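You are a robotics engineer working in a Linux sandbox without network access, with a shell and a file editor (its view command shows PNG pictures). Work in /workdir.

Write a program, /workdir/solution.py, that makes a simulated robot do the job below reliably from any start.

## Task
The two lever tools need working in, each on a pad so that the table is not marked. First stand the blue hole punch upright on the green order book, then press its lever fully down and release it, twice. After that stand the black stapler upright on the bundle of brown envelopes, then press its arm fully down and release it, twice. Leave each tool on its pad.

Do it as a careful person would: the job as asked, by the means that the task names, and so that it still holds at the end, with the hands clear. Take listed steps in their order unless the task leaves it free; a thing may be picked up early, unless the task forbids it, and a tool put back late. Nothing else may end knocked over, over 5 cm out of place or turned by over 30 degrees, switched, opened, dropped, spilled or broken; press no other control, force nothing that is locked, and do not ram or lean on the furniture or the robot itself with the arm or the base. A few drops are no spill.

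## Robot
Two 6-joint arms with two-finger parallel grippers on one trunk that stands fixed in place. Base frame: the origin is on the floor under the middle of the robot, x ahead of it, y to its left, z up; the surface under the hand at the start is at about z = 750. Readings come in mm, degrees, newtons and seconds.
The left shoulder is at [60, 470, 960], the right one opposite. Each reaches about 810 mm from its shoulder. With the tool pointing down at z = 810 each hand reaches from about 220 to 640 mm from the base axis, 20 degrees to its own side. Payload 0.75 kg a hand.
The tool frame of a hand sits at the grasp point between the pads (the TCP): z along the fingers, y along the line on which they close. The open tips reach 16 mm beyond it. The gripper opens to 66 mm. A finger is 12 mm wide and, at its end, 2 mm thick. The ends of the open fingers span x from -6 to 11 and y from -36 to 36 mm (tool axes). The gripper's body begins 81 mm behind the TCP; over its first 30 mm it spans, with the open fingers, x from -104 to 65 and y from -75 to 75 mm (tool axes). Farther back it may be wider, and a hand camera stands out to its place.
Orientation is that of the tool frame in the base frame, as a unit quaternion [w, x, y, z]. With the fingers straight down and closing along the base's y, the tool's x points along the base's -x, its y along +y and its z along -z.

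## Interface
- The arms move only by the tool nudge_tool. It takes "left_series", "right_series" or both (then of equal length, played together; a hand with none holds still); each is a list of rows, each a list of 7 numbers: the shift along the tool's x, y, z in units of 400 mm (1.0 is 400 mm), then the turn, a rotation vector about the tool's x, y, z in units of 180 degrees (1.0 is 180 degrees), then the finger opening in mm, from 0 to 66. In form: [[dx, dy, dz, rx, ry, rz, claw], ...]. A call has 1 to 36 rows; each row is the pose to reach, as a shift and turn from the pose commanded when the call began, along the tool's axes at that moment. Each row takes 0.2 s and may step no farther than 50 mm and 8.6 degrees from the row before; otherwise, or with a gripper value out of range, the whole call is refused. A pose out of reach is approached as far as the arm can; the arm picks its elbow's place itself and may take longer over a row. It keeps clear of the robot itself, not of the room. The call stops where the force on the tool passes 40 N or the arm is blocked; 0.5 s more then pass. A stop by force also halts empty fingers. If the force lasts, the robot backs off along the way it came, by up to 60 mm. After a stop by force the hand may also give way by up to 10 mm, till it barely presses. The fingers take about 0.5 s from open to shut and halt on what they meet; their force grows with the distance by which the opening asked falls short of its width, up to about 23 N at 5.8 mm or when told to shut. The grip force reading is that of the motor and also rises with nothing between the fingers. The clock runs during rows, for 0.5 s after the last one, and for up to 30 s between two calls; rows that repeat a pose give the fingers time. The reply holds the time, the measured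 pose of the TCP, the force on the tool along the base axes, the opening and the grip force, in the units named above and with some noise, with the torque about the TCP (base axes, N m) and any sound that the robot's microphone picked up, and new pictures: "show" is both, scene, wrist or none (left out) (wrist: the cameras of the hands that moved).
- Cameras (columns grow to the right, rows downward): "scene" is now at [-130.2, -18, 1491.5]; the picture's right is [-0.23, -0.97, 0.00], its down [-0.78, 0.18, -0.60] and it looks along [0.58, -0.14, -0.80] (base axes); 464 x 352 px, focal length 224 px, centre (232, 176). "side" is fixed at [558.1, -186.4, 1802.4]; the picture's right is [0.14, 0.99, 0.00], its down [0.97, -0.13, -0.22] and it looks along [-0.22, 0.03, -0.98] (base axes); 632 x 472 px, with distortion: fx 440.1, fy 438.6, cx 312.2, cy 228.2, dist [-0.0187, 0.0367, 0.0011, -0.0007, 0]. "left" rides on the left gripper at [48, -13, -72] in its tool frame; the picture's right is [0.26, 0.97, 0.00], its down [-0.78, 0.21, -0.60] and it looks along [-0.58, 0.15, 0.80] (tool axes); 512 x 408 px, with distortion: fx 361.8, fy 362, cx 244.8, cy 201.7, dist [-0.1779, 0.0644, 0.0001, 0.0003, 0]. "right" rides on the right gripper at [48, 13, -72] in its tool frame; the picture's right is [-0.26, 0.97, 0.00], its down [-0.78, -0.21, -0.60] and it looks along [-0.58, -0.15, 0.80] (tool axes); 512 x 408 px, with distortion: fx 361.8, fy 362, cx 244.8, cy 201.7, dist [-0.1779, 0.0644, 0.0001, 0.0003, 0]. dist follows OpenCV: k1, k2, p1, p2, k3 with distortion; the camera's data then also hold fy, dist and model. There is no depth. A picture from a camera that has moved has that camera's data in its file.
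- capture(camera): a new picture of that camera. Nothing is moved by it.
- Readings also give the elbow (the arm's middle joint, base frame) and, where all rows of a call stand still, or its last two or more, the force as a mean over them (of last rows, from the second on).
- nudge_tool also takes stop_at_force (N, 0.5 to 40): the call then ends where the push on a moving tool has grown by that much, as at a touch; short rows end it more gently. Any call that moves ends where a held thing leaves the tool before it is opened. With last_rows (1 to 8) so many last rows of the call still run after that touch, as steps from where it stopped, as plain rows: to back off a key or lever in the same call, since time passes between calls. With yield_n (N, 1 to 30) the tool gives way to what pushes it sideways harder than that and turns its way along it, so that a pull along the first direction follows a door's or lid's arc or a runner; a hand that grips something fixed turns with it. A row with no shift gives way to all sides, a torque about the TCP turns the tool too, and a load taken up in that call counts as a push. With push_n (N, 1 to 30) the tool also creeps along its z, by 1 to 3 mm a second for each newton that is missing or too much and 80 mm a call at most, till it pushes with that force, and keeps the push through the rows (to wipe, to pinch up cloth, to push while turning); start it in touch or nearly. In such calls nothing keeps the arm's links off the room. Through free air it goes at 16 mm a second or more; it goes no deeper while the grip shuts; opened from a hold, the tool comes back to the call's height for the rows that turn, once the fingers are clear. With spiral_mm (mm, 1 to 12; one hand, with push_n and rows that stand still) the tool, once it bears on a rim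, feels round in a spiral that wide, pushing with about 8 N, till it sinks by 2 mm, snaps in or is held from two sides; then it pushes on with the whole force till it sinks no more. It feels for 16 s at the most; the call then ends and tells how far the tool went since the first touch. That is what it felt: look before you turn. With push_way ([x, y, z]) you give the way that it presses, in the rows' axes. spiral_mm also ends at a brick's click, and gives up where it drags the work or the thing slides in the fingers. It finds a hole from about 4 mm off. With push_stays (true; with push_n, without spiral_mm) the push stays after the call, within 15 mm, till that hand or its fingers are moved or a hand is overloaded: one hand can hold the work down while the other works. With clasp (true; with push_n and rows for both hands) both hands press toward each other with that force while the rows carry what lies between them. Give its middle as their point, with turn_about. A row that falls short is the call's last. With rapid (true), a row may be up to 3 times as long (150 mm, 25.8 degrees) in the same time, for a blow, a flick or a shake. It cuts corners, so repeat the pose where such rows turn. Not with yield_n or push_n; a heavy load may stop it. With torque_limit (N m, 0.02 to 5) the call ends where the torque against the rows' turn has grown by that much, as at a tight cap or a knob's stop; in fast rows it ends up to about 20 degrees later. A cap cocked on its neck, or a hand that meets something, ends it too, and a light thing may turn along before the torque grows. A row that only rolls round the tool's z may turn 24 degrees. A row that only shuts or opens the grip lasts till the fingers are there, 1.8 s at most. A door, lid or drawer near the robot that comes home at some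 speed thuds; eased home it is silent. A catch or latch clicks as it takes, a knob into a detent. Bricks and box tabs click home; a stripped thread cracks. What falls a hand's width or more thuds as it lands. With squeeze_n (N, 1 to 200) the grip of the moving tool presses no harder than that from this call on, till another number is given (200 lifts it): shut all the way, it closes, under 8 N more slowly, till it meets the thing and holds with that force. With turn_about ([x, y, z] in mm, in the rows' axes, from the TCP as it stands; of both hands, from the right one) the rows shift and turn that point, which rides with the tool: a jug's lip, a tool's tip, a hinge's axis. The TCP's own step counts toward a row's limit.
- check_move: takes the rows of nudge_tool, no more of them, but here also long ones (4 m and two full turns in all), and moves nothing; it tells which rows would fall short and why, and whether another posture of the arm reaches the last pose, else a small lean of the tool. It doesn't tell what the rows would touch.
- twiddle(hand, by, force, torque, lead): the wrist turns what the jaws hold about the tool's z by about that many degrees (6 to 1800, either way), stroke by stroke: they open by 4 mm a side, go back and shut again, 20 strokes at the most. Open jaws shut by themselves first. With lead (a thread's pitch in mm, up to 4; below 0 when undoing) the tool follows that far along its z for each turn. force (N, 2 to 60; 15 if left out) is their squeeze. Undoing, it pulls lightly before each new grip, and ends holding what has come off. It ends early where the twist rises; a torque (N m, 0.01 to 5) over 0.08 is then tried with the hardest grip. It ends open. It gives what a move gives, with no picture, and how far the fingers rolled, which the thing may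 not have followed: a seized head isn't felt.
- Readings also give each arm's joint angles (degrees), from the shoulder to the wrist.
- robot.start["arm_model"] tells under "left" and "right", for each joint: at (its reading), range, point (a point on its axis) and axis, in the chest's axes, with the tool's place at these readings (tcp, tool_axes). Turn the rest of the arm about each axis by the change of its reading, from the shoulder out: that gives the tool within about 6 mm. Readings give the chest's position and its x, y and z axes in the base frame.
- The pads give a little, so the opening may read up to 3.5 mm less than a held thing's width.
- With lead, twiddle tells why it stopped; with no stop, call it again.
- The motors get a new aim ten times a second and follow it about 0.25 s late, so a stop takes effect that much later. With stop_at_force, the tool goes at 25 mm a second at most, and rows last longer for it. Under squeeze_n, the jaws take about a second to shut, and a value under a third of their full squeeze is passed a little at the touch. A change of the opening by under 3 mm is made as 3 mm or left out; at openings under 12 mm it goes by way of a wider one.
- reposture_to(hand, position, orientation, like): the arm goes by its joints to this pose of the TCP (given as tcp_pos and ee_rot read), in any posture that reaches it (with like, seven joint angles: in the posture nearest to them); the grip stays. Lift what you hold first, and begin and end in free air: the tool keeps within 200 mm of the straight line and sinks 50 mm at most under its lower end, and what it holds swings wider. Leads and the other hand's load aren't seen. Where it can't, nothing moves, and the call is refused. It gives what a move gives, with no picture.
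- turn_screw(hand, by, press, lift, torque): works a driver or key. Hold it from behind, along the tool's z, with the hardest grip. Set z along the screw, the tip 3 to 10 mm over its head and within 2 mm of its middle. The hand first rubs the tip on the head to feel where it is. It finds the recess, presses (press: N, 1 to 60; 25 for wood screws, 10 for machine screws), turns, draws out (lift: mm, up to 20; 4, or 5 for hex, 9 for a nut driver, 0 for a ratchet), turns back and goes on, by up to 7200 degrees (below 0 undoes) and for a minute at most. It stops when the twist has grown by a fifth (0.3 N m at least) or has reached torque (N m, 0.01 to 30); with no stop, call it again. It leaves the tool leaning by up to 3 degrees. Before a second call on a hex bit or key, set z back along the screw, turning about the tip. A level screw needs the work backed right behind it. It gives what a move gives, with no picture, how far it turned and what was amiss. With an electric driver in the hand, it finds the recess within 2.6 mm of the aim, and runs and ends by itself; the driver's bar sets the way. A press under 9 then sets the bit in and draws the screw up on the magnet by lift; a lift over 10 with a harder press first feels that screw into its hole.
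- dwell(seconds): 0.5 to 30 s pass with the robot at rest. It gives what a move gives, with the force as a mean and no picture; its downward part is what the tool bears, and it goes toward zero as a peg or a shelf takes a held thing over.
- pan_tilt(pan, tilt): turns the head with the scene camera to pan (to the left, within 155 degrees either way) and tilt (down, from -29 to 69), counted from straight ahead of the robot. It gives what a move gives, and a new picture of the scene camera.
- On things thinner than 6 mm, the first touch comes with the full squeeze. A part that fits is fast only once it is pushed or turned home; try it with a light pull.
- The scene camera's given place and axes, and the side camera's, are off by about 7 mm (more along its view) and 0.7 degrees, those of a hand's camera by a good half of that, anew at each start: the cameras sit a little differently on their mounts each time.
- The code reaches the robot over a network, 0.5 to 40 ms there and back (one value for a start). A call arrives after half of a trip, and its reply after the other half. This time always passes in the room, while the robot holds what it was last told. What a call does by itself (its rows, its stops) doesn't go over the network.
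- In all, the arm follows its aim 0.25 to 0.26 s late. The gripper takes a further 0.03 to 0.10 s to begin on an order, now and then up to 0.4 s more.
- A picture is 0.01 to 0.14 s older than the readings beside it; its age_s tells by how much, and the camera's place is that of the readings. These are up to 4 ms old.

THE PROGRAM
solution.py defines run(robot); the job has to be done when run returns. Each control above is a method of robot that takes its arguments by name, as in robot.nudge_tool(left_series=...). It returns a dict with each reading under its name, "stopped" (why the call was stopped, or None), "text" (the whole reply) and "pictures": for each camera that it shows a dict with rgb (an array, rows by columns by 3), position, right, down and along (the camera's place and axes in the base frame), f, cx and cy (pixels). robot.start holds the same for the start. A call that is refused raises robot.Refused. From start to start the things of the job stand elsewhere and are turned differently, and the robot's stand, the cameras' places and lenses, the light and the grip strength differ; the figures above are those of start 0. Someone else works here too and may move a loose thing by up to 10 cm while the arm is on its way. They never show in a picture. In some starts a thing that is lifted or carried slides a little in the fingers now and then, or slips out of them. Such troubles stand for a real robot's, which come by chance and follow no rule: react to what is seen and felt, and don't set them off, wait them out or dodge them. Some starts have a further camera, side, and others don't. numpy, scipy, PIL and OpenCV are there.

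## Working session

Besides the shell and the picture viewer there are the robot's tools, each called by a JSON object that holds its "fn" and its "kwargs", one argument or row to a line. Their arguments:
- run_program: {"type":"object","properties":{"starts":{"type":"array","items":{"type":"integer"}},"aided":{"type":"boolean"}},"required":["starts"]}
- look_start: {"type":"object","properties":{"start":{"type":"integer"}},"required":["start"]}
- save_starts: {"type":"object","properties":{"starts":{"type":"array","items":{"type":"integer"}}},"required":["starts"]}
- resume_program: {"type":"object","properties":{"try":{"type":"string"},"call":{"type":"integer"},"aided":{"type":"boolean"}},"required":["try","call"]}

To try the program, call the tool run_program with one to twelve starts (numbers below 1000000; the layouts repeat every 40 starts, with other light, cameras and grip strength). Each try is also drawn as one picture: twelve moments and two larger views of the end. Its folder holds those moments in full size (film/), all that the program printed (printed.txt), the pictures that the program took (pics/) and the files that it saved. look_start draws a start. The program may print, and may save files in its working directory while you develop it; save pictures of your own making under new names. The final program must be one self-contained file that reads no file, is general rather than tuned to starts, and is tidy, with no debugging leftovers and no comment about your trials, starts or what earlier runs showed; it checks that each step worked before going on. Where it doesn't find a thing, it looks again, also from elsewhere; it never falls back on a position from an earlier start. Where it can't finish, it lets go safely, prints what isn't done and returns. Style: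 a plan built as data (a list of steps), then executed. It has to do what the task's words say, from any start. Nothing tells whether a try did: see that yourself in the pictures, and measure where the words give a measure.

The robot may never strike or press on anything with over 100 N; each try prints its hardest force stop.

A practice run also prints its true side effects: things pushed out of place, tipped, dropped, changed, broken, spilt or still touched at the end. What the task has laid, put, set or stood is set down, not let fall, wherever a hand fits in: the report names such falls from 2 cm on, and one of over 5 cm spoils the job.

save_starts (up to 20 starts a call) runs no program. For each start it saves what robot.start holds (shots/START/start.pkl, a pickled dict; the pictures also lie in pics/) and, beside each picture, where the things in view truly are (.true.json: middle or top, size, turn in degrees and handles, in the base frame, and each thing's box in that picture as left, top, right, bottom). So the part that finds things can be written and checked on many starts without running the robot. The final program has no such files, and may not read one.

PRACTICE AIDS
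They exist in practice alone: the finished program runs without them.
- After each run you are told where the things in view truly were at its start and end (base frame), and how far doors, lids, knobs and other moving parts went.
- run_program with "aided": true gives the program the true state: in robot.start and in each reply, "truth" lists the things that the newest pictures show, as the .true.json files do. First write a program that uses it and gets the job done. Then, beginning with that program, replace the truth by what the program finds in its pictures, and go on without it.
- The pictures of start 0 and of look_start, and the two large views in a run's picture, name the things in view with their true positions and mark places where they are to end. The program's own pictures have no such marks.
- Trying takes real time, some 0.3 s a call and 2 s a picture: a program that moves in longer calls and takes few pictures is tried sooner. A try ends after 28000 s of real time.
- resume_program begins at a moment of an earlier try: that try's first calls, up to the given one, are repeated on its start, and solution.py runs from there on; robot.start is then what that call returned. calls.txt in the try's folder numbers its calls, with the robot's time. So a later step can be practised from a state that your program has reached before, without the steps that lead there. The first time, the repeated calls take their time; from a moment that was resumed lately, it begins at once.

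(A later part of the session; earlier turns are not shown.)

```bash
cd /workdir; cat src/d_arm.py src/e_plan.py
```

```text
# ---------------------------------------------------------------- the arms' reach and the room

SHOULDERS = {"left": np.array([60, 470, 960.0]), "right": np.array([60, -470, 960.0])}
UPPER_ARM, FOREARM, WRIST_TO_TCP, ELBOW_BEND = 305.9, 300.0, 199.7, 11.3
JOINT_LOW = np.array([-172, -100, 28, -172, -102, -172.0])
JOINT_HIGH = np.array([172, 67, 172, 172, 122, 172.0])
JOINT_SOFTNESS = np.array([1, 1, 0.45, 2.15, 2.15, 0])          # against the shoulder's
JOINT_FRICTION = np.array([0.16, 0.55, 0.43, 0.27, 0.29, 0.25])     # degrees by which a joint trails its aim
JOINT_DRAG = np.array([0, 0.43, 0.26, 0, 0, 0])                 # and further, for each degree that it sags
ARM_WEIGHT = np.array([1.43, 1.2, 0.85])    # at elbow, wrist and TCP, as degrees of sag for each metre of lever
NEWTON = 0.21                               # in the same measure
MIRROR = {"left": np.array([-1, 1, 1, -1, 1, -1]), "right": np.ones(6)}     # joint readings to the angles used here
CAMERAS = {side: (np.array([48, 13 * s, -72.0]), unit([-0.42, -0.11 * s, 0.92]))     # place and best line of sight
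           for side, s in (("left", -1), ("right", 1))}
FINGERS = np.vstack([lattice((0,), (-36, 36), (16,)), lattice((-15, 15), (-55, 55), (-35,))])
PALM = np.vstack([lattice((-104, -48, 8, 65), (-75, -25, 25, 75), (-81, -115)), lattice((65,), (-35, 35), (-60,)),
                  lattice((-32, 32), (-32, 32), (-160, -200, -235))])
HAND = np.vstack([FINGERS, PALM])


def forward(side, q):
    """TCP, tool orientation, elbow and wrist for joint angles (..., 6)."""
    swivel = about(2, q[..., 0])
    elbow = SHOULDERS[side] + (swivel @ about(1, q[..., 1] + ELBOW_BEND))[..., 2] * UPPER_ARM
    forearm = swivel @ about(1, q[..., 1] + q[..., 2])
    wrist = elbow + forearm[..., 2] * FOREARM
    R = forearm @ about(2, q[..., 3]) @ about(1, q[..., 4]) @ about(2, q[..., 5])
    return wrist + R[..., 2] * WRIST_TO_TCP, R, elbow, wrist


def postures(side, p, R):
    """The two sets of joint angles (..., 2, 6) for tool poses, with the wrist bent either way."""
    x, y, z = np.moveaxis(p - R[..., 2] * WRIST_TO_TCP - SHOULDERS[side], -1, 0)
    bend = np.arccos(np.clip((x * x + y * y + z * z - UPPER_ARM ** 2 - FOREARM ** 2) / (2 * UPPER_ARM * FOREARM), -1, 1))
    lean = np.arctan2(np.hypot(x, y), z) - np.arctan2(FOREARM * np.sin(bend), UPPER_ARM + FOREARM * np.cos(bend))
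    q1, q2, q3 = np.degrees(np.arctan2(y, x)), np.degrees(lean) - ELBOW_BEND, np.degrees(bend) + ELBOW_BEND
    M = np.swapaxes(about(2, q1) @ about(1, q2 + q3), -1, -2) @ R
    q4 = np.degrees(np.arctan2(M[..., 1, 2], M[..., 0, 2]))
    q5 = np.degrees(np.arccos(np.clip(M[..., 2, 2], -1, 1)))
    q6 = np.degrees(np.arctan2(M[..., 2, 1], -M[..., 2, 0]))
    return np.stack([np.stack([q1, q2, q3, q4, q5, q6], -1),
                     np.stack([q1, q2, q3, wrap(q4 + 180), -q5, wrap(q6 + 180)], -1)], -2)


def strain(q):
    """Cost of postures: it grows near the joints' limits, full stretch and a straight wrist."""
    margin = np.minimum(q - JOINT_LOW, JOINT_HIGH - q)
    cost = (ramp(margin, 18, 0) ** 2).sum(-1) + ramp(q[..., 2], 65, 28) ** 2 + ramp(np.abs(q[..., 4]), 18, 0) ** 2
    return np.where((margin > 0).all(-1), cost, np.inf)


def follow(side, p, R, q):
    """Joint angles along a path of tool poses that begins near the posture q."""
    path = []
    for pair in postures(side, p, R):
        q = pair[np.abs(pair - q).sum(1).argmin()]
        path.append(q)


def slopes(side, q):
    """How elbow, wrist and TCP move for each degree of each joint: (3 points, 6 joints, xyz)."""
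    def points(angles):
        p, _, elbow, wrist = forward(side, angles)
        return np.stack([elbow, wrist, p])

    return (points(q + 0.01 * np.eye(6)) - points(q[None])) / 0.01


def trailing(side, q, way, weight):
    """By how much the joints fall short of their aim under the weight and against friction, when going this way."""
    levers = -np.degrees(slopes(side, q)[..., 2]) / 1000
    sag = (ARM_WEIGHT + [0, 0, weight]) @ levers * JOINT_SOFTNESS + [0, 0.2, 0, 0, 0, 0]
    return way * (JOINT_FRICTION + JOINT_DRAG * np.abs(sag)) - sag


def give(side, q):
    """How the tool is displaced by each newton that pushes it up."""
    slope = slopes(side, q)[2]
    return np.degrees(slope[:, 2]) / 1000 * NEWTON * JOINT_SOFTNESS @ slope


def carried(points, p, R):
    """Points of the tool frame for an array of tool poses."""
    return p[..., None, :] + points @ np.swapaxes(R, -1, -2)


def arm_bulk(side, q):
    """Convex point sets that enclose the arm."""
    p, R, elbow, wrist = forward(side, q)
    cube = lattice(*[(-38, 38)] * 3)
    links = [np.vstack([a + cube, b + cube]) for a, b in ((SHOULDERS[side], elbow), (elbow, wrist))]
    return links + [carried(PALM, p, R), carried(np.vstack([FINGERS, lattice((-25, 25), (-70, 70), (-81,))]), p, R)]


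class Room:
    """A map of how high things reach, a little widened."""
    CELL, CORNER, SHAPE = 6, np.array([-300, -1000]), (240, 334)
    CLUTTER_HEIGHT = 35

    def __init__(self, clutter, solids):
        x = self.cells()[..., 0]
        height = np.where(x < PLATFORM_FRONT, PLATFORM_TOP, TABLE_Z + self.CLUTTER_HEIGHT * clutter).astype(np.float32)
        columns = [shoulder + lattice((-70, 70), (-70, 70), (60,)) for shoulder in SHOULDERS.values()]
        for solid in solids + columns + [lattice((-300, -30), (-110, 110), (1600,))]:
            layer = np.zeros_like(height)
            corners = np.round((solid[:, :2] - self.CORNER) / self.CELL).astype(np.int32)
            cv2.fillConvexPoly(layer, cv2.convexHull(corners[:, ::-1].copy()), float(solid[:, 2].max()))
            height = np.maximum(height, layer)
        self.height = cv2.dilate(height, cv2.getStructuringElement(cv2.MORPH_ELLIPSE, (5, 5)))

    @classmethod
    def cells(cls):
        xy = np.moveaxis(np.indices(cls.SHAPE), 0, 2) * cls.CELL + cls.CORNER
        return np.dstack([xy, np.full(cls.SHAPE, TABLE_Z)])

    def clearance(self, points):
        """The least height of each set of points (..., n, 3) over what lies under it."""
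        cell = np.clip(np.round((points[..., :2] - self.CORNER) / self.CELL).astype(int), 0, np.array(self.SHAPE) - 1)
        return (points[..., 2] - self.height[cell[..., 0], cell[..., 1]]).min(-1)

    def crowding(self, p, R, wanted=25, least=0, points=HAND):
        """Cost of tool poses for leaving less room than wanted."""
        room = self.clearance(carried(points, p, R))
        return np.where(room >= least, 2 * ramp(room, wanted, least) ** 2, np.inf)


# ---------------------------------------------------------------- planning

RUN_UP = 65         # from which the fingers go straight onto a tool


@dataclass(frozen=True)
class Hold:
    tool: Tool
    side: str
    grip: Grip

    @cached_property
    def load(self):
        """Points that enclose the hanging thing, in the tool frame."""
        x, y, z = self.tool.thing.size
        box = lattice(*(np.linspace(-side / 2, side / 2, 2 + side // 30) for side in (x, y)), (0, z / 2))
        return (box - self.grip.point) @ aimed(self.grip.heading, self.grip.level_pitch, self.grip.roll)

    def settling(self, R):
        """How the TCP shifts as the thing, hanging in that orientation, comes down flat about its lowest edge."""
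        up = R @ aimed(self.grip.heading, self.grip.level_pitch, self.grip.roll)[2]
        lowest = R @ self.load[(self.load @ R[2]).argmin()]
        return lowest - from_rotvec(np.cross(up, UP)) @ lowest


@dataclass
class Carry:
    hold: Hold
    q: np.ndarray           # the posture at the grip
    p: np.ndarray           # the path of the TCP, from over the grip to over the goal
    R: np.ndarray
    joints: np.ndarray
    states: np.ndarray      # x, y, heading and pitch of the hand along the path
    goal: np.ndarray        # the pose in which the thing is left
    cost: float


def pad_margin(tool, pose, pad_pose):
    """How far the tool's foot keeps inside the pad's edges."""
    foot = (placed(tool.thing.parts[0], pose) - origin(pad_pose)) @ about(2, pad_pose[2])
    return (np.array(tool.pad.size[:2]) / 2 - np.abs(foot[:, :2]).max(0)).min()


def pad_goals(tool, pad_pose):
    """Poses for the tool on its pad, in the middle or a little nearer, each with a cost for leaving little margin."""
    poses = [pad_pose + [-nearer, 0, turn, tool.pad.size[2]] for turn in np.arange(0, 360, 7.5) for nearer in (0, 14)]
    margins = np.array([pad_margin(tool, pose, pad_pose) for pose in poses])
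    costs = (margins.max() - margins) / 30 + np.maximum(16 - margins, 0) / 7
    return [(cost + (pad_pose[0] - pose[0]) / 40, pose) for cost, pose in zip(costs, poses)]


def laden_strain(q, drawing_in=False):
    """Near full stretch the joints' friction under a load passes for a collision, above all as the arm draws in."""
    return strain(q) + 4 * ramp(q[..., 2] - 10 * drawing_in, 66, 42) ** 2


def landings(hold, room, goals):
    """The ways to set the held tool down at one of the goals: (cost, pose of the thing, pitch of the hand)."""
    options = [(cost + tilt / 10, pose, hold.grip.level_pitch + tilt)
               for cost, pose in goals for tilt in hold.tool.landing_tilts]
    p, R = map(np.array, zip(*(hold.grip.on(pose, pitch) for _, pose, pitch in options)))
    extra = laden_strain(postures(hold.side, p, R)).min(-1) + room.crowding(p, R, 22, 8, PALM)
    return sorted(((cost + more, pose, pitch) for (cost, pose, pitch), more in zip(options, extra) if more < np.inf),
                  key=lambda landing: landing[0])


def carry_states(start, end, bow, lead):
    """x, y, heading and pitch from start to end, bowing sideways; a lead over 1 puts the change of pitch off."""
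    change = end - start
    s = np.linspace(0, 1, 2 + int(max(np.hypot(*change[:2]) / 14, abs(change[2]) / 4, abs(change[3]) / 2, 2)))
    aside = np.array([-change[1], change[0]]) / max(np.hypot(*change[:2]), 1)
    xy = start[:2] + np.outer(s, change[:2]) + np.outer(np.sin(np.pi * s), bow * aside)
    return np.c_[xy, start[2] + s * change[2], start[3] + s ** lead * change[3]]


def low_path(hold, states, room):
    """Tool poses that keep hand and load just clear of the room, and the load's height over the table."""
    p, R = np.c_[states[:, :2], np.zeros(len(states))], aimed(states[:, 2], states[:, 3], hold.grip.roll)
    load = carried(hold.load, p, R)
    on_table, on_top = TABLE_Z - load[..., 2].min(-1), -room.clearance(load)
    needed = np.maximum(on_top + np.where(on_top > on_table + 1, *hold.tool.hover), 14 - room.clearance(carried(HAND, p, R)))
    steps = np.arange(len(p))
    p[:, 2] = (needed - 7 * np.abs(steps[:, None] - steps)).max(1)
    return p, R, p[:, 2] - on_table


def best_carry(hold, q, start, landing, room, bound=np.inf):
    """The best path for a held tool from start (x, y, heading, pitch) to a landing, if one costs under the bound."""
    base, goal, pitch = landing
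    best = None
    p, R = hold.grip.on(goal, pitch)
    spot = (p - hold.settling(R))[:2]
    turn = wrap(goal[2] + hold.grip.heading - start[2])
    for bow, by, lead in itertools.product((0, 60, -60, 120, -120), (turn, turn - math.copysign(360, turn)), (0.55, 1, 2)):
        cost = base + abs(bow) / 150 + abs(by) / 200 + lead / 20
        if cost >= bound or abs(by) > 270 or (lead > 0.6 and pitch == start[3]):
            continue
        states = carry_states(start, np.r_[spot, start[2] + by, pitch], bow, lead)
        p, R, height = low_path(hold, states, room)
        joints = follow(hold.side, p, R, q)
        steps = np.abs(np.diff(joints, axis=0, prepend=[q])).max(1)
        if steps[0] > 45 or steps[1:].max() > 20:
            continue
        tilt = states[:, 3] - hold.grip.level_pitch
        excess = height - hold.tool.hover[1]
        cost += 0.5 * laden_strain(joints, np.gradient(joints[:, 2]) > 0.2).max()
        cost += max(excess.max() - 22, 0) / 20 + (excess * tilt).max() / 600
        if cost < bound:
            best, bound = Carry(hold, q, p, R, joints, states, goal, cost), cost
    return best


def cheapest_carry(options, rooms):
    """The best carry among options (hold, posture, start, landing), or None."""
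    best = None
    for hold, q, start, landing in sorted(options, key=lambda option: option[3][0])[:400]:
        best = best_carry(hold, q, start, landing, rooms[hold.side], best.cost if best else np.inf) or best
    return best


def draw_out(thing, pose):
    """How far forward a thing has to go before it can be lifted past the robot's platform."""
    return max(0.0, PLATFORM_FRONT + 28 - placed(thing.parts[0], pose)[:, 0].min())


def plan_carry(tool, pose, goals, rooms, penalties):
    """The best way to take the tool from its pose to one of the goals, or None. Some holds may bear penalties."""
    options = []
    for side, grip in itertools.product(SIDES, tool.grips):
        hold = Hold(tool, side, grip)
        p, R = grip.on(pose)
        way = p - np.outer(np.linspace(0, RUN_UP, 4), R[:, 2])
        turned = np.broadcast_to(R, (len(way), 3, 3))
        cost = grip.cost + rooms[side].crowding(way, turned, 25, 8, PALM).max() + penalties[hold]
        start = np.r_[p[0] + draw_out(tool.thing, pose), p[1], pose[2] + grip.heading, grip.pitch]
        ends = None
        for q in postures(side, p, R):
            joints = follow(side, way, turned, q)
            grip_cost = cost + max(strain(joints).max(), laden_strain(q, True))
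            if grip_cost < np.inf and np.abs(np.diff(joints, axis=0)).max() < 30:
                ends = landings(hold, rooms[side], goals) if ends is None else ends
                options += [(hold, q, start, (grip_cost + more, goal, pitch)) for more, goal, pitch in ends]
    return cheapest_carry(options, rooms)


def plan_stopover(tool, poses, rooms, penalties):
    """A carry to a free place on the table from which the pad is well reached, with the cost of both legs."""
    here, goals = poses[tool.thing], pad_goals(tool, poses[tool.pad])
    places = [here[:2]] + [here[:2] + share * (poses[other][:2] - here[:2])
                           for other in THINGS if other is not tool.thing for share in (0.3, 0.55)]
    x, y, _ = tool.thing.size
    foot = lattice(np.linspace(-x / 2 - 10, x / 2 + 10, 7), np.linspace(-y / 2 - 20, y / 2 + 20, 5), (1,))
    stops = []
    for place, yaw in itertools.product(places, range(0, 360 // len({g.heading % 180 for g in tool.grips}), 45)):
        stop = np.r_[place, yaw, TABLE_Z]
        if place[0] > 330 and rooms["left"].clearance(placed(foot, stop)) > 0:
            onward = plan_carry(tool, stop, goals, rooms, Counter())
            stops += [(onward.cost + 1.5, stop)] if onward else []
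    return plan_carry(tool, here, stops, rooms, penalties) if stops else None


@dataclass
class Station:
    """A pose of a hand, with the posture for it."""
    side: str
    p: np.ndarray
    R: np.ndarray
    q: np.ndarray
    cost: float


def cheapest_station(side, p, R, cost, near):
    """The best among tool poses with costs, for an arm that comes from the posture near."""
    q = postures(side, p, R)
    total = cost[:, None] + strain(q) + np.abs(q - near).max(-1) / 150
    i, j = np.unravel_index(total.argmin(), total.shape)
    return Station(side, p[i], R[i], q[i, j], total[i, j])


def plan_look(side, room, target, distance, near, across=None, avoid=None):
    """A pose from which the hand's camera looks down on the target.

    With across, the view should cross that heading; with avoid, it should differ from that line of sight.
    """
    heading, pitch, roll, stretch = np.array(list(itertools.product(
        range(0, 360, 15), range(30, 115, 10), (0, 90, 180, -90), (1, 0.85, 1.2)))).T
    R = aimed(heading, pitch, roll)
    eye, sight = CAMERAS[side]
    line = R @ sight
    p = target - R @ eye - line * (distance * stretch)[:, None]
    elevation = -np.degrees(np.arcsin(line[:, 2]))
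    cost = room.crowding(p, R, 45, 25) + 2 * np.abs(stretch - 1) + (np.maximum(52 - elevation, 0) / 18) ** 2
    ray = target - line[:, None] * (distance * stretch)[:, None, None] * np.linspace(0.4, 1, 6)[:, None]
    cost[room.clearance(ray) < 15] = np.inf
    if across is not None:
        cost += 3 * ramp(np.abs(line @ about(2, across)[:, 1]), 0.5, 0)
    if avoid is not None:
        cost += 4 * ramp(line @ avoid, 0.75, 1)
    return cheapest_station(side, p, R, cost, near)


def plan_press(tool, pose, side, room, near):
    """The hand's pose with its fingertips on the lever."""
    turn, pitch = np.array(list(itertools.product(range(0, 360, 10), (90, 80, 70, 60, 50, 42, 35, 28)))).T
    R = aimed(pose[2] + turn, pitch, 0)
    p = placed(tool.press_point, pose) - R @ np.array([0, 0, 16.0]) - R[..., 0] * 5 * (pitch < 85)[:, None]
    cost = (90 - pitch) / 50 + room.crowding(p - 25 * UP, R, 25, 8, PALM)
    for height in (40, -45):
        cost = cost + strain(postures(side, p + height * UP, R)).min(-1)
    if tool.press_opening:
        cost = cost + 2.5 * np.sin(np.radians(turn)) ** 2       # the fingertips straddle a narrow arm
    return cheapest_station(side, p, R, cost, near)


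def plan_travel(side, room, start, goal):
    """Postures that take an empty hand from start to goal, raising the shoulder as far as the room needs."""
    def room_along(a, b):
        p, R, _, _ = forward(side, np.linspace(a, b, 25))
        return room.clearance(carried(HAND, p, R)).min()

    def raised(q):
        least = min(room_along(q, q) - 3, 15)
        return [up for up in (q - [0, by, 0, 0, 0, 0] for by in (0, 6, 13, 22, 35))
                if up[1] > min(JOINT_LOW[1], q[1] - 1) and room_along(q, up) >= least]

    routes = [(start[1] - a[1] + goal[1] - b[1], [a, b]) for a in raised(start) for b in raised(goal)]
    routes += [(cost + 100, [a, np.r_[(a[0] + b[0]) / 2, -10, 85, (a[3:] + b[3:]) / 2], b]) for cost, (a, b) in routes]
    for least in (30, min(room_along(start, start), 18) - 3):
        for _, route in sorted(routes, key=lambda r: r[0]):
            if all(room_along(a, b) >= least for a, b in zip(route, route[1:])):
                return route + [goal]
    raise Setback("the %s arm finds no free way" % side)
```

```bash
cd /workdir; cat src/f_motion.py; cat src/z_debug.py
```

```text
# ---------------------------------------------------------------- moving an arm

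class Arm:
    """One arm. Its joints are soft, so the pose that it is told (aim) leads the one that is wanted (goal)."""

    def __init__(self, robot, side):
        self.robot, self.side = robot, side
        self.opening, self.weight = 66, 0.0
        self.way = np.zeros(6)          # that each joint last went, -1 to 1
        self.read(robot.start)
        self.aim, self.goal = (self.p, self.R), self.q
        self.rest = postures(side, SHOULDERS[side] + [150, 0, 10], aimed(0, 90, 0))[0]

    def read(self, reply):
        w, *xyz = reply[self.side + "_ee_rot"]
        self.p, self.R = np.array(reply[self.side + "_tcp_pos"], float), Rotation.from_quat([*xyz, w]).as_matrix()
        self.q = np.delete(reply[self.side + "_joint angles"], 2) * MIRROR[self.side]
        self.width = reply[self.side + "_gripper_width"]
        self.push = reply[self.side + "_force"][2]
        self.force = np.linalg.norm(reply[self.side + "_force"])
        if reply["stopped"]:
            self.aim, self.goal = (self.p, self.R), self.q
            raise Setback(reply["stopped"])

    def call(self, control, **arguments):
        try:
            return getattr(self.robot, control)(**arguments)
        except self.robot.Refused as refusal:
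            self.goal = self.q
            raise Setback(str(refusal)) from None

    @property
    def target(self):
        return forward(self.side, self.goal)[0]

    @property
    def miss(self):
        return self.p - self.target

    def at_rest(self):
        return np.abs(self.q - self.rest).max() < 6

    def lead(self, q):
        """Make a posture the goal; gives the angles that the joints have to be told for it."""
        self.way = np.clip(self.way + (q - self.goal) / 0.1, -1, 1)
        self.goal = q
        return q + trailing(self.side, q, self.way, self.weight)

    def glide(self, ps, Rs, openings=None):
        """Go through closely spaced tool poses."""
        path = follow(self.side, np.array(ps), np.array(Rs), self.goal)
        aims = [(*self.aim, self.opening)]
        for q, opening in zip(path, [self.opening] * len(path) if openings is None else openings):
            p, R, _, _ = forward(self.side, self.lead(q))
            aims += [(*pose, opening) for pose in zip(*straight(*aims[-1][:2], p, R, 32, 6.5))]
        for first in range(1, len(aims), 30):
            p0, R0 = self.aim
            part = aims[first:first + 30]
            rows = [[*map(float, R0.T @ (p - p0) / 400), *map(float, to_rotvec(R0.T @ R) / math.pi), float(opening)]
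                    for p, R, opening in part]
            reply = self.call("nudge_tool", **{self.side + "_series": rows + rows[-1:]})
            self.aim, self.opening = part[-1][:2], part[-1][2]
            self.read(reply)

    def move(self, p, R=None, step=20):
        """Go straight to a tool pose."""
        p0, R0, _, _ = forward(self.side, self.goal)
        self.glide(*straight(p0, R0, p, R0 if R is None else R, step, 5))

    def shift(self, by, step=20):
        self.move(self.target + by, step=step)

    def grip(self, opening):
        if opening != self.opening:
            p, R, _, _ = forward(self.side, self.goal)
            self.glide([p] * 3, [R] * 3, [opening] * 3)

    def creep(self, p, step):
        """Go straight to a point in short legs, and stop if something holds the hand back."""
        start, R, _, _ = forward(self.side, self.goal)
        for point in straight(start, R, p, R, step, 5)[0]:
            self.move(point)
            print("      creep", self.miss.round(1))
            if max(self.miss[2], self.miss @ unit(start - p)) > 5:
                raise Setback("the fingers met something on their way")

    def lower(self, lowest):
        """Go down in small steps till something bears the hand's load, or to the lowest height."""
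        while self.target[2] > lowest - 10:
            self.shift(-3 * UP)
            print("      down", self.p[2], self.miss.round(1), self.push)
            if self.miss[2] > 6:
                break

    def release(self, by):
        """Open the fingers gradually, while the hand shifts by so much."""
        self.goal, self.weight = self.q, 0.0
        p, R, _, _ = forward(self.side, self.q)
        count = 6 + int(np.linalg.norm(by) / 6)
        self.glide(np.linspace(p, p + by, count), [R] * count, np.linspace(self.width + 4, min(self.width + 45, 66), count))

    def withdraw(self):
        """Leave a thing: upward if the fingers are at its sides, else back along them."""
        self.shift(RUN_UP * (UP if abs(self.R[2, 1]) < 0.25 else -self.R[:, 2]), step=14)

    def push_home(self, top, stroke, force):
        """Push a lever from its top along its stroke till it stays put under the force; gives how far down it went."""
        self.move(top + 14 * UP, step=10)
        yielding, full = give(self.side, self.goal), -stroke[2]
        touch, push, record = self.p[2], 0, []
        for depth in np.arange(-11, full + 120, 3):
            aside = np.clip((touch - self.p[2]) / full, 0, 1) * stroke - max(push, 0) * yielding
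            self.move(top + np.r_[aside[:2], -depth])
            push, height = self.miss[2] / yielding[2], self.p[2]
            print("      press", (self.p - top).round(1), self.miss.round(1), self.push, round(push, 1), round(self.force))
            record.append((push, height))
            if self.miss[2] < 2:
                touch = height
            stays = push > force and all(was - height < 1.5 for less, was in record if less > push - 5)
            if stays or push > 1.5 * force or self.force > 35 or height < top[2] - full - 18:
                break
        print("   pressed", round(touch - self.p[2], 1), round(self.p[2] - top[2], 1), round(push, 1), self.push, round(self.force))
        return touch - self.p[2]

    def swing(self, q):
        """Go by the joints to a posture, in legs that stay close to the straight line."""
        path = np.linspace(self.q, q, 13)
        p = forward(self.side, path)[0]
        stray = np.linalg.norm(p - np.linspace(p[0], p[-1], len(p)), axis=1).max()
        if stray > 140 or p[:, 2].min() < min(p[0, 2], p[-1, 2]) - 30:
            self.swing(path[6])
            return self.swing(q)
        told = np.clip(self.lead(q), JOINT_LOW - 1, JOINT_HIGH + 1)
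        p, R, _, _ = forward(self.side, told)
        *xyz, w = map(float, Rotation.from_matrix(R).as_quat())
        reply = self.call("reposture_to", hand=self.side, position=[float(v) for v in p], orientation=[w, *xyz],
                          like=[float(angle) for angle in np.insert(told * MIRROR[self.side], 2, 0)])
        self.aim = (p, R)
        self.read(reply)

    def travel(self, q, room):
        """Take the empty hand to a posture by a free way."""
        last = self.q
        for posture in plan_travel(self.side, room, self.q, q):
            if np.abs(posture - last).max() > 0.01:
                self.swing(posture)
            last = posture

    def view(self):
        self.read(self.robot.dwell(seconds=0.5))
        return View(self.robot.capture(camera=self.side)["pictures"][self.side], (self.p, self.R), self.width)



# ---- development recorder
import pickle as _pickle, traceback as _tb, builtins as _b, time as _time
np.set_printoptions(suppress=True, linewidth=200, legacy='1.25')
_run = run
_lines = []
def print(*a):
    s = ' '.join(str(x) for x in a)
    _lines.append(s)
    if not s.startswith(('   ', 'done')): _b.print(s[:200])
class _Rec:
    def __init__(s, robot):
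        s._r = robot; s.Refused = robot.Refused; s.start = robot.start; s.log = [('start', {}, robot.start)]
    def __getattr__(s, name):
        def call(**kw):
            try: rep = getattr(s._r, name)(**kw)
            except s.Refused as e:
                s.log.append((name, kw, str(e))); print('   REFUSED', name, e); raise
            s.log.append((name, kw, rep))
            heard = [l for l in rep['text'].split('\n') if l.startswith('heard')]
            if heard or rep['stopped']: print('   !! call', len(s.log) - 1, name, rep.get('clock'), heard, rep['stopped'] or '')
            if rep.get('pictures'):
                print('   PIC call', len(s.log) - 1, rep.get('clock', ''), list(rep['pictures']), ' | '.join('%s %s %d t%s' % (t['name'][:4], ','.join('%d' % v for v in t['centre']), t['yaw'], t.get('tilt')) for t in rep.get('truth') or [] if t['name'] in [x.name for x in THINGS]))
            return rep
        return call
def run(robot):
    rec = _Rec(robot); t = _time.process_time()
    try: _run(rec)
    except Exception: print('CRASH'); _lines.append(_tb.format_exc()); _b.print(_tb.format_exc()[-500:])
    finally:
        _pickle.dump(rec.log, open('log.pkl', 'wb'))
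        _lines.append('cpu %.0f' % (_time.process_time() - t))
        open('debug.txt', 'w').write('\n'.join(_lines) + '\n')
```

```bash
cd /workdir; cat src/g_job.py
```

```text
# ---------------------------------------------------------------- the job

WORK_AREA = lattice((300, 520, 740), (-550, -330, -110, 110, 330, 550), (TABLE_Z,))
SURE = {PUNCH: 0.48, STAPLER: 0.48, BOOK: 0.5, ENVELOPES: 0.33}     # least match in the head's picture
SURE_CLOSE_UP = {PUNCH: 0.42, STAPLER: 0.4, BOOK: 0.4, ENVELOPES: 0.3}


def same_place(a, b, within=32):
    return math.dist(a[:2], b[:2]) < within and abs(wrap(a[2] - b[2], 180)) < 15


class Job:
    def __init__(self, robot):
        self.robot = robot
        self.arms = {side: Arm(robot, side) for side in SIDES}
        self.arm = self.arms["right"]       # the one that moved last
        self.hold = None                    # what that one holds, and how
        self.penalties = Counter()          # for the holds that went wrong
        self.poses = {}                     # where each thing is, as well as is known
        self.refuted = []                   # things, with places where a close look didn't find them
        self.checked = set()                # the tools seen from close by to stand on their pads
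        self.clutter = np.full(Room.SHAPE, 100 / Room.CLUTTER_HEIGHT)

    # ------------------------------------------------------------ knowing the room

    def room(self, side, without=None):
        """The room for one arm, with the other at rest."""
        other = self.arms[SIDES[side == "left"]]
        solids = [thing.solid(pose) for thing, pose in self.poses.items() if thing is not without]
        return Room(self.clutter, solids + arm_bulk(other.side, other.rest))

    def rooms(self, without):
        return {side: self.room(side, without) for side in SIDES}

    def head_view(self, pan=0, tilt=45):
        view = View(self.robot.pan_tilt(pan=pan, tilt=tilt)["pictures"]["scene"])
        for arm in self.arms.values():
            for solid in arm_bulk(arm.side, arm.q):
                view.hide(solid)
        return view

    def overviews(self):
        """Pictures of the table from more and more places, and whether each is the plain one from the head."""
        self.rest()
        yield self.head_view(), True
        for arm in self.arms.values():
            arm.swing(arm.rest + [math.copysign(60, SHOULDERS[arm.side][1]), -15, 0, 0, 0, 0])
        for pan, tilt in ((25, 52), (-25, 52), (0, 36)):
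            yield self.head_view(pan, tilt), False
        for (side, arm), x, y in itertools.product(self.arms.items(), (330, 560), (420, 140)):
            spot = np.array([x, math.copysign(y, SHOULDERS[side][1]), TABLE_Z])
            station = plan_look(side, self.room(side), spot, 380, arm.rest)
            if station.cost < np.inf:
                self.go(side, station.q)
                arm.grip(66)
                yield arm.view(), False

    def survey(self):
        """Find the four things and the clutter."""
        found = {}
        for view, plain in self.overviews():
            for thing in (thing for thing in THINGS if thing not in found):
                def trust(sighting):
                    return sighting.match - 0.2 * sum(other is thing and math.dist(sighting.pose[:2], place[:2]) < 45
                                                      for other, place in self.refuted)

                best = max(search(view, thing, WORK_AREA, 112, tries=12), key=trust)
                print("   survey", thing.name, best.pose.round(), round(best.match, 2), round(best.seen, 2))
                if best.match > SURE[thing] and trust(best) > SURE[thing] - 0.25:
                    found[thing] = best.pose, view
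                    view.hide_thing(thing, best)
            if plain:
                uv = view.project(Room.cells())
                other = (sample(view.wood, uv) < 0.5) & (sample(view.clear, uv) > 0)
                self.clutter = cv2.morphologyEx(other.astype(np.uint8), cv2.MORPH_OPEN, np.ones((4, 4), np.uint8))
            self.poses.update((thing, pose) for thing, (pose, _) in found.items())
            if len(found) == len(THINGS):
                break
        self.poses = {thing: pose for thing, (pose, _) in found.items()}
        for tool in TOOLS:
            if tool.thing in found and tool.pad in found:
                self.poses[tool.thing] = self.on_its_support(tool, *found[tool.thing], self.poses[tool.pad])
        self.checked.clear()

    @staticmethod
    def on_its_support(tool, pose, view, pad_pose):
        """The pose of a tool that was taken to stand on the table, raised along the line of sight if it is on its pad."""
        top = TABLE_Z + tool.pad.size[2]
        x, y, _ = view.ground(view.project(origin(pose)), top)
        within = np.abs(([x, y, top] - origin(pad_pose)) @ about(2, pad_pose[2]))[:2] < np.array(tool.pad.size[:2]) / 2
        return np.array([x, y, pose[2], top]) if within.all() else pose

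    def need(self, *things):
        missing = [thing.name for thing in things if thing not in self.poses]
        if missing:
            raise Setback("can't find the " + " or the ".join(missing))

    def go(self, side, q):
        """Take one arm to a posture, with the other at rest."""
        for arm in self.arms.values():
            if arm.side != side and not arm.at_rest():
                arm.travel(arm.rest, self.room(arm.side))
        self.arm = self.arms[side]
        self.arm.travel(q, self.room(side))

    def look(self, side, thing, distance, near, across=None):
        """Sight a thing with a hand's camera, from a second side if the first view is unclear."""
        pose, avoid = self.poses[thing], None
        for _ in range(2):
            target = origin(pose) + 0.4 * thing.size[2] * UP
            station = plan_look(side, self.room(side), target, distance, near, across, avoid)
            if station.cost == np.inf:
                break
            self.go(side, station.q)
            self.arm.grip(66)
            view = self.arm.view()
            for radius, least in ((48, SURE_CLOSE_UP[thing] + 0.1), (128, SURE_CLOSE_UP[thing])):
                sightings = search(view, thing, [origin(pose)], radius, tries=4)
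                best = max(sightings, key=lambda s: s.match + 0.08 * (abs(wrap(s.pose[2] - pose[2])) < 30))
                print("   look", side, thing.name, best.as_read.round(), round(best.match, 2), [round(o.match, 2) for o in sightings], round(best.seen, 2))
                if best.match > least:
                    return view, best
            avoid = station.R @ CAMERAS[side][1]
        self.refuted.append((thing, pose))
        raise Setback("the %s isn't where it was" % thing.name)

    def locate(self, side, thing, distance, near):
        """Take up a thing's place as a hand sees it from near a posture; true if it has stayed where it was."""
        before = self.poses[thing]
        self.poses[thing] = self.look(side, thing, distance, near)[1].as_read
        stayed = same_place(before, self.poses[thing])
        if not stayed and before[3] > TABLE_Z:
            raise Setback("the %s has moved on its pad" % thing.name)
        return stayed

    # ------------------------------------------------------------ standing a tool on its pad

    def stand(self, tool):
        """Bring the tool onto its pad, and see from close by that it stands well there."""
        self.need(tool.thing, tool.pad)
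        for _ in range(4):
            if self.poses[tool.thing][3] > TABLE_Z and (tool in self.checked or self.inspect(tool)):
                return
            carry = self.carry_over(self.pick_up(tool))
            self.put_down()
            self.poses[tool.thing] = carry.goal
        raise Setback("the %s doesn't get onto the %s" % (tool.thing.name, tool.pad.name))

    def choose_carry(self, tool, favourite=None):
        rooms, penalties = self.rooms(without=tool.thing), self.penalties.copy()
        penalties[favourite] -= 1
        carry = plan_carry(tool, self.poses[tool.thing], pad_goals(tool, self.poses[tool.pad]), rooms, penalties)
        if carry is None or carry.cost > 4:
            detour = plan_stopover(tool, self.poses, rooms, penalties)
            if detour and (carry is None or detour.cost < carry.cost):
                return detour
        if carry is None:
            raise Setback("no way found to carry the " + tool.thing.name)
        return carry

    def prepare(self, tool, favourite):
        """Plan the carry, and sight the pad and the tool from close to where the hand will be at each."""
        thing, pad = tool.thing, tool.pad
        carry, pad_seen_by = self.choose_carry(tool, favourite), None
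        for _ in range(4):
            hold, before = carry.hold, self.poses[thing]
            if before[3] < carry.goal[3] and pad_seen_by != hold.side:
                self.locate(hold.side, pad, 260, carry.joints[-1])
                pad_seen_by = hold.side
            stayed = self.locate(hold.side, thing, 225, carry.q)
            if before[3] > TABLE_Z:
                self.poses[pad][:2] += self.poses[thing][:2] - before[:2]
            carry = self.choose_carry(tool, hold)
            print("   plan", carry.hold.side, round(carry.hold.grip.heading), round(carry.hold.grip.pitch), round(carry.hold.grip.roll), carry.goal.round(), round(carry.cost, 1), carry.q.round(), carry.joints[-1].round(), "z", (carried(carry.hold.load, carry.p, carry.R)[..., 2].min(-1) - 750)[::3].round())
            if stayed and carry.hold.side == hold.side and np.abs(carry.q - self.arm.q).max() < 110:
                break
        return carry

    def pick_up(self, tool):
        """Grip the tool and lift it; gives the carry that is to follow."""
        thing, hold, doubted = tool.thing, None, None
        for _ in range(4):
            carry = self.prepare(tool, hold)
            hold, pose = carry.hold, self.poses[thing]
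            if self.close_in(carry, sure=doubted is not None and same_place(doubted, pose, 15)):
                break
            doubted = pose
        else:
            raise Setback("the %s doesn't stay in its place" % thing.name)
        arm = self.arm
        self.checked.discard(tool)
        self.penalties[hold] += 1
        arm.creep(hold.grip.on(self.poses[thing])[0], step=5)
        arm.grip(0)
        print("   closed", arm.width, arm.miss.round(1))
        if not tool.held_width[0] < arm.width < 45:
            raise Setback("the fingers missed the " + thing.name)
        self.hold, arm.weight = hold, tool.weight
        if draw_out(thing, pose):
            arm.shift(8 * UP, step=8)
            arm.shift([draw_out(thing, pose), 0, 0], step=10)
        arm.move(carry.p[0], step=10)
        print("   lifted", arm.width, arm.miss.round(1))
        self.check_hold()
        return carry

    def close_in(self, carry, sure):
        """Bring the fingers just short of the tool. Unless its place is sure, stop if it isn't seen there."""
        hold, thing = carry.hold, carry.hold.tool.thing
        pose = self.poses[thing]
        p, R = hold.grip.on(pose)
        way = p - np.outer((0, RUN_UP / 2, RUN_UP), R[:, 2])
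        self.go(hold.side, follow(hold.side, way, np.array([R] * 3), carry.q)[-1])
        self.arm.grip(hold.tool.opening)
        self.arm.creep(p - 42 * R[:, 2], step=8)
        sighting = fit(self.arm.view(), thing, pose)
        print("   close", 42, (sighting.as_read - pose)[:3].round(), round(sighting.match, 2), round(sighting.seen, 2))
        if sighting.match > 0.55 * np.clip(sighting.seen, 0.25, 0.6) and same_place(sighting.as_read, pose, 20):
            sideways = about(2, pose[2] + hold.grip.heading)[:2, 1]
            self.poses[thing] = pose + np.r_[0.7 * sideways * (sideways @ (sighting.as_read - pose)[:2]), 0, 0]
            return True
        if not sure:
            self.arm.move(way[-1])
        return sure

    def check_hold(self):
        tool = self.hold.tool
        if not tool.held_width[0] < self.arm.width < tool.held_width[1]:
            raise Setback("the %s isn't properly in the fingers" % tool.thing.name)

    def carry_over(self, carry):
        """Take the held tool over its goal, following the pad if that has been moved; gives the carry as it ended."""
        arm, hold = self.arm, carry.hold
        halt = (np.linalg.norm(carry.p[:, :2] - carry.p[-1, :2], axis=1) > 170).sum()
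        for leg in filter(len, np.split(np.arange(len(carry.p)), [halt])):
            arm.glide(carry.p[leg], carry.R[leg])
            print("   carried", arm.width, arm.miss.round(1))
            self.check_hold()
            if carry.goal[3] > TABLE_Z and self.pad_has_moved():
                room = self.room(arm.side, without=hold.tool.thing)
                ends = landings(hold, room, pad_goals(hold.tool, self.poses[hold.tool.pad]))
                onward = cheapest_carry([(hold, arm.q, carry.states[leg[-1]], end) for end in ends], {arm.side: room})
                if onward is None:
                    raise Setback("the %s has moved out of this hand's reach" % hold.tool.pad.name)
                return self.carry_over(onward)
        self.penalties[hold] -= 1
        return carry

    def pad_has_moved(self):
        """Look at the pad past the held tool, and take up its new place if it has one."""
        pad, pose = self.hold.tool.pad, self.poses[self.hold.tool.pad]
        view = self.head_view()
        view.hide(np.vstack([carried(self.hold.load * 1.15, self.arm.p + rise * UP, self.arm.R) for rise in (0, 35)]))
        old, new = fit(view, pad, pose), search(view, pad, [origin(pose)], 120)[0]
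        print("   pad", (new.pose - pose).round(), round(old.match, 2), round(new.match, 2), round(new.seen, 2))
        if new.match < 0.8 * SURE[pad] or same_place(new.pose, pose, 40):
            return False
        if same_place(old.pose, pose, 40) and old.match > 0.8 * new.match:
            return False
        self.poses[pad] = new.pose
        return True

    def put_down(self):
        """Lower the held tool till it is borne, open the fingers as it settles flat, and take the hand away."""
        arm, hold = self.arm, self.hold
        arm.lower(TABLE_Z + hold.grip.point[2] - 15)
        print("   set", arm.p.round(1), arm.miss.round(1), arm.push, arm.width)
        self.hold = None
        arm.release(hold.settling(arm.R))
        arm.withdraw()

    def inspect(self, tool):
        """Sight the tool and its pad in one picture; true if it stands well on the pad."""
        thing, pad = tool.thing, tool.pad
        across = self.poses[thing][2] if thing is STAPLER else None
        view, sighting = self.look(self.arm.side, thing, 320, self.arm.q, across)
        view.hide_thing(thing, sighting)
        under = search(view, pad, [origin(self.poses[pad])], 128, tries=4)[0]
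        if under.match < 0.2:
            raise Setback("can't see the %s under the %s" % (pad.name, thing.name))
        top = TABLE_Z + pad.size[2]
        pad_pose = under.pose.copy()
        pad_pose[:2] = view.ground(view.project(np.r_[pad_pose[:2], top], under.error), top, sighting.error)[:2]
        margin, off = pad_margin(tool, sighting.pose, pad_pose), math.dist(sighting.pose[:2], pad_pose[:2])
        print("   inspect", pad_pose.round(), round(under.match, 2), round(under.seen, 2), "margin", round(margin), "off", (sighting.pose - pad_pose).round())
        self.poses[thing], self.poses[pad] = sighting.pose, pad_pose
        if (margin > 2 and off < 30) or (margin > -8 and off < 15):
            self.checked.add(tool)
        return tool in self.checked

    # ------------------------------------------------------------ working a lever

    def press(self, tool):
        """Press the lever down to its stop and let it come back up."""
        self.stand(tool)
        thing = tool.thing
        rooms = self.rooms(without=thing)
        station = min((plan_press(tool, self.poses[thing], side, rooms[side], arm.q) for side, arm in self.arms.items()),
                      key=lambda option: option.cost + 1.5 * (option.side != self.arm.side))
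        if station.cost < np.inf:
            self.locate(station.side, thing, 210, station.q)
            station = plan_press(tool, self.poses[thing], station.side, rooms[station.side], station.q)
        if station.cost == np.inf:
            raise Setback("the lever of the %s is out of reach" % thing.name)
        way = station.p + np.outer((0, 20, 40), UP)
        self.go(station.side, follow(station.side, way, np.array([station.R] * 3), station.q)[-1])
        self.arm.grip(tool.press_opening)
        stroke = about(2, self.poses[thing][2]) @ tool.stroke
        travel = self.arm.push_home(station.p, stroke, tool.press_force)
        self.arm.move(way[-1], step=12)
        if not 0.45 < travel / -stroke[2] < 1.8:
            raise Setback("the lever of the %s went %d mm, not %d" % (thing.name, travel, -stroke[2]))

    # ------------------------------------------------------------ ending

    def rest(self):
        """Take both hands clear of the table."""
        for arm in sorted(self.arms.values(), key=lambda a: a is not self.arm):
            if not arm.at_rest():
                arm.travel(arm.rest, self.room(arm.side))

    def confirm(self):
        """With the hands clear, see that both tools are still on their pads."""
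        self.survey()
        for tool in TOOLS:
            self.need(tool.thing, tool.pad)
            if pad_margin(tool, self.poses[tool.thing], self.poses[tool.pad]) < -8:
                self.stand(tool)
        self.rest()

    def get_clear(self):
        """Put down whatever is held, and take the hand away from what it may touch."""
        arm = self.arm
        for _ in range(3):
            try:
                if self.hold and arm.width > 3:
                    return self.put_down()
                self.hold, arm.weight = None, 0
                if arm.opening == 0 and arm.width > 3:
                    arm.release(np.zeros(3))
                if self.poses and carried(FINGERS, arm.p, arm.R)[:, 2].min() < TABLE_Z + 100:
                    arm.withdraw()
                return
            except Setback as setback:
                print("setback (getting clear):", setback)


PLAN = [
    ("find the tools and the pads", Job.survey),
    ("stand the hole punch on the order book", Job.stand, PUNCH_TOOL),
    ("press the hole punch a first time", Job.press, PUNCH_TOOL),
    ("press the hole punch a second time", Job.press, PUNCH_TOOL),
    ("stand the stapler on the envelopes", Job.stand, STAPLER_TOOL),
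    ("press the stapler a first time", Job.press, STAPLER_TOOL),
    ("press the stapler a second time", Job.press, STAPLER_TOOL),
    ("see that each tool is left on its pad", Job.confirm),
]


def attempt(job, what, action, *arguments, tries=6):
    """Do one step; after a setback, get clear, look over the table anew and try again."""
    for done in range(tries):
        try:
            if done and action is not Job.rest:
                job.survey()
            action(job, *arguments)
            return True
        except Setback as setback:
            print("setback (%s): %s" % (what, setback))
            job.get_clear()
    return False


def run(robot):
    job = Job(robot)
    for number, step in enumerate(PLAN):
        if not attempt(job, *step):
            attempt(job, "take the hands clear", Job.rest, tries=2)
            print("not done:", "; ".join(what for what, *_ in PLAN[number:]))
            return
        print("done:", step[0])
```

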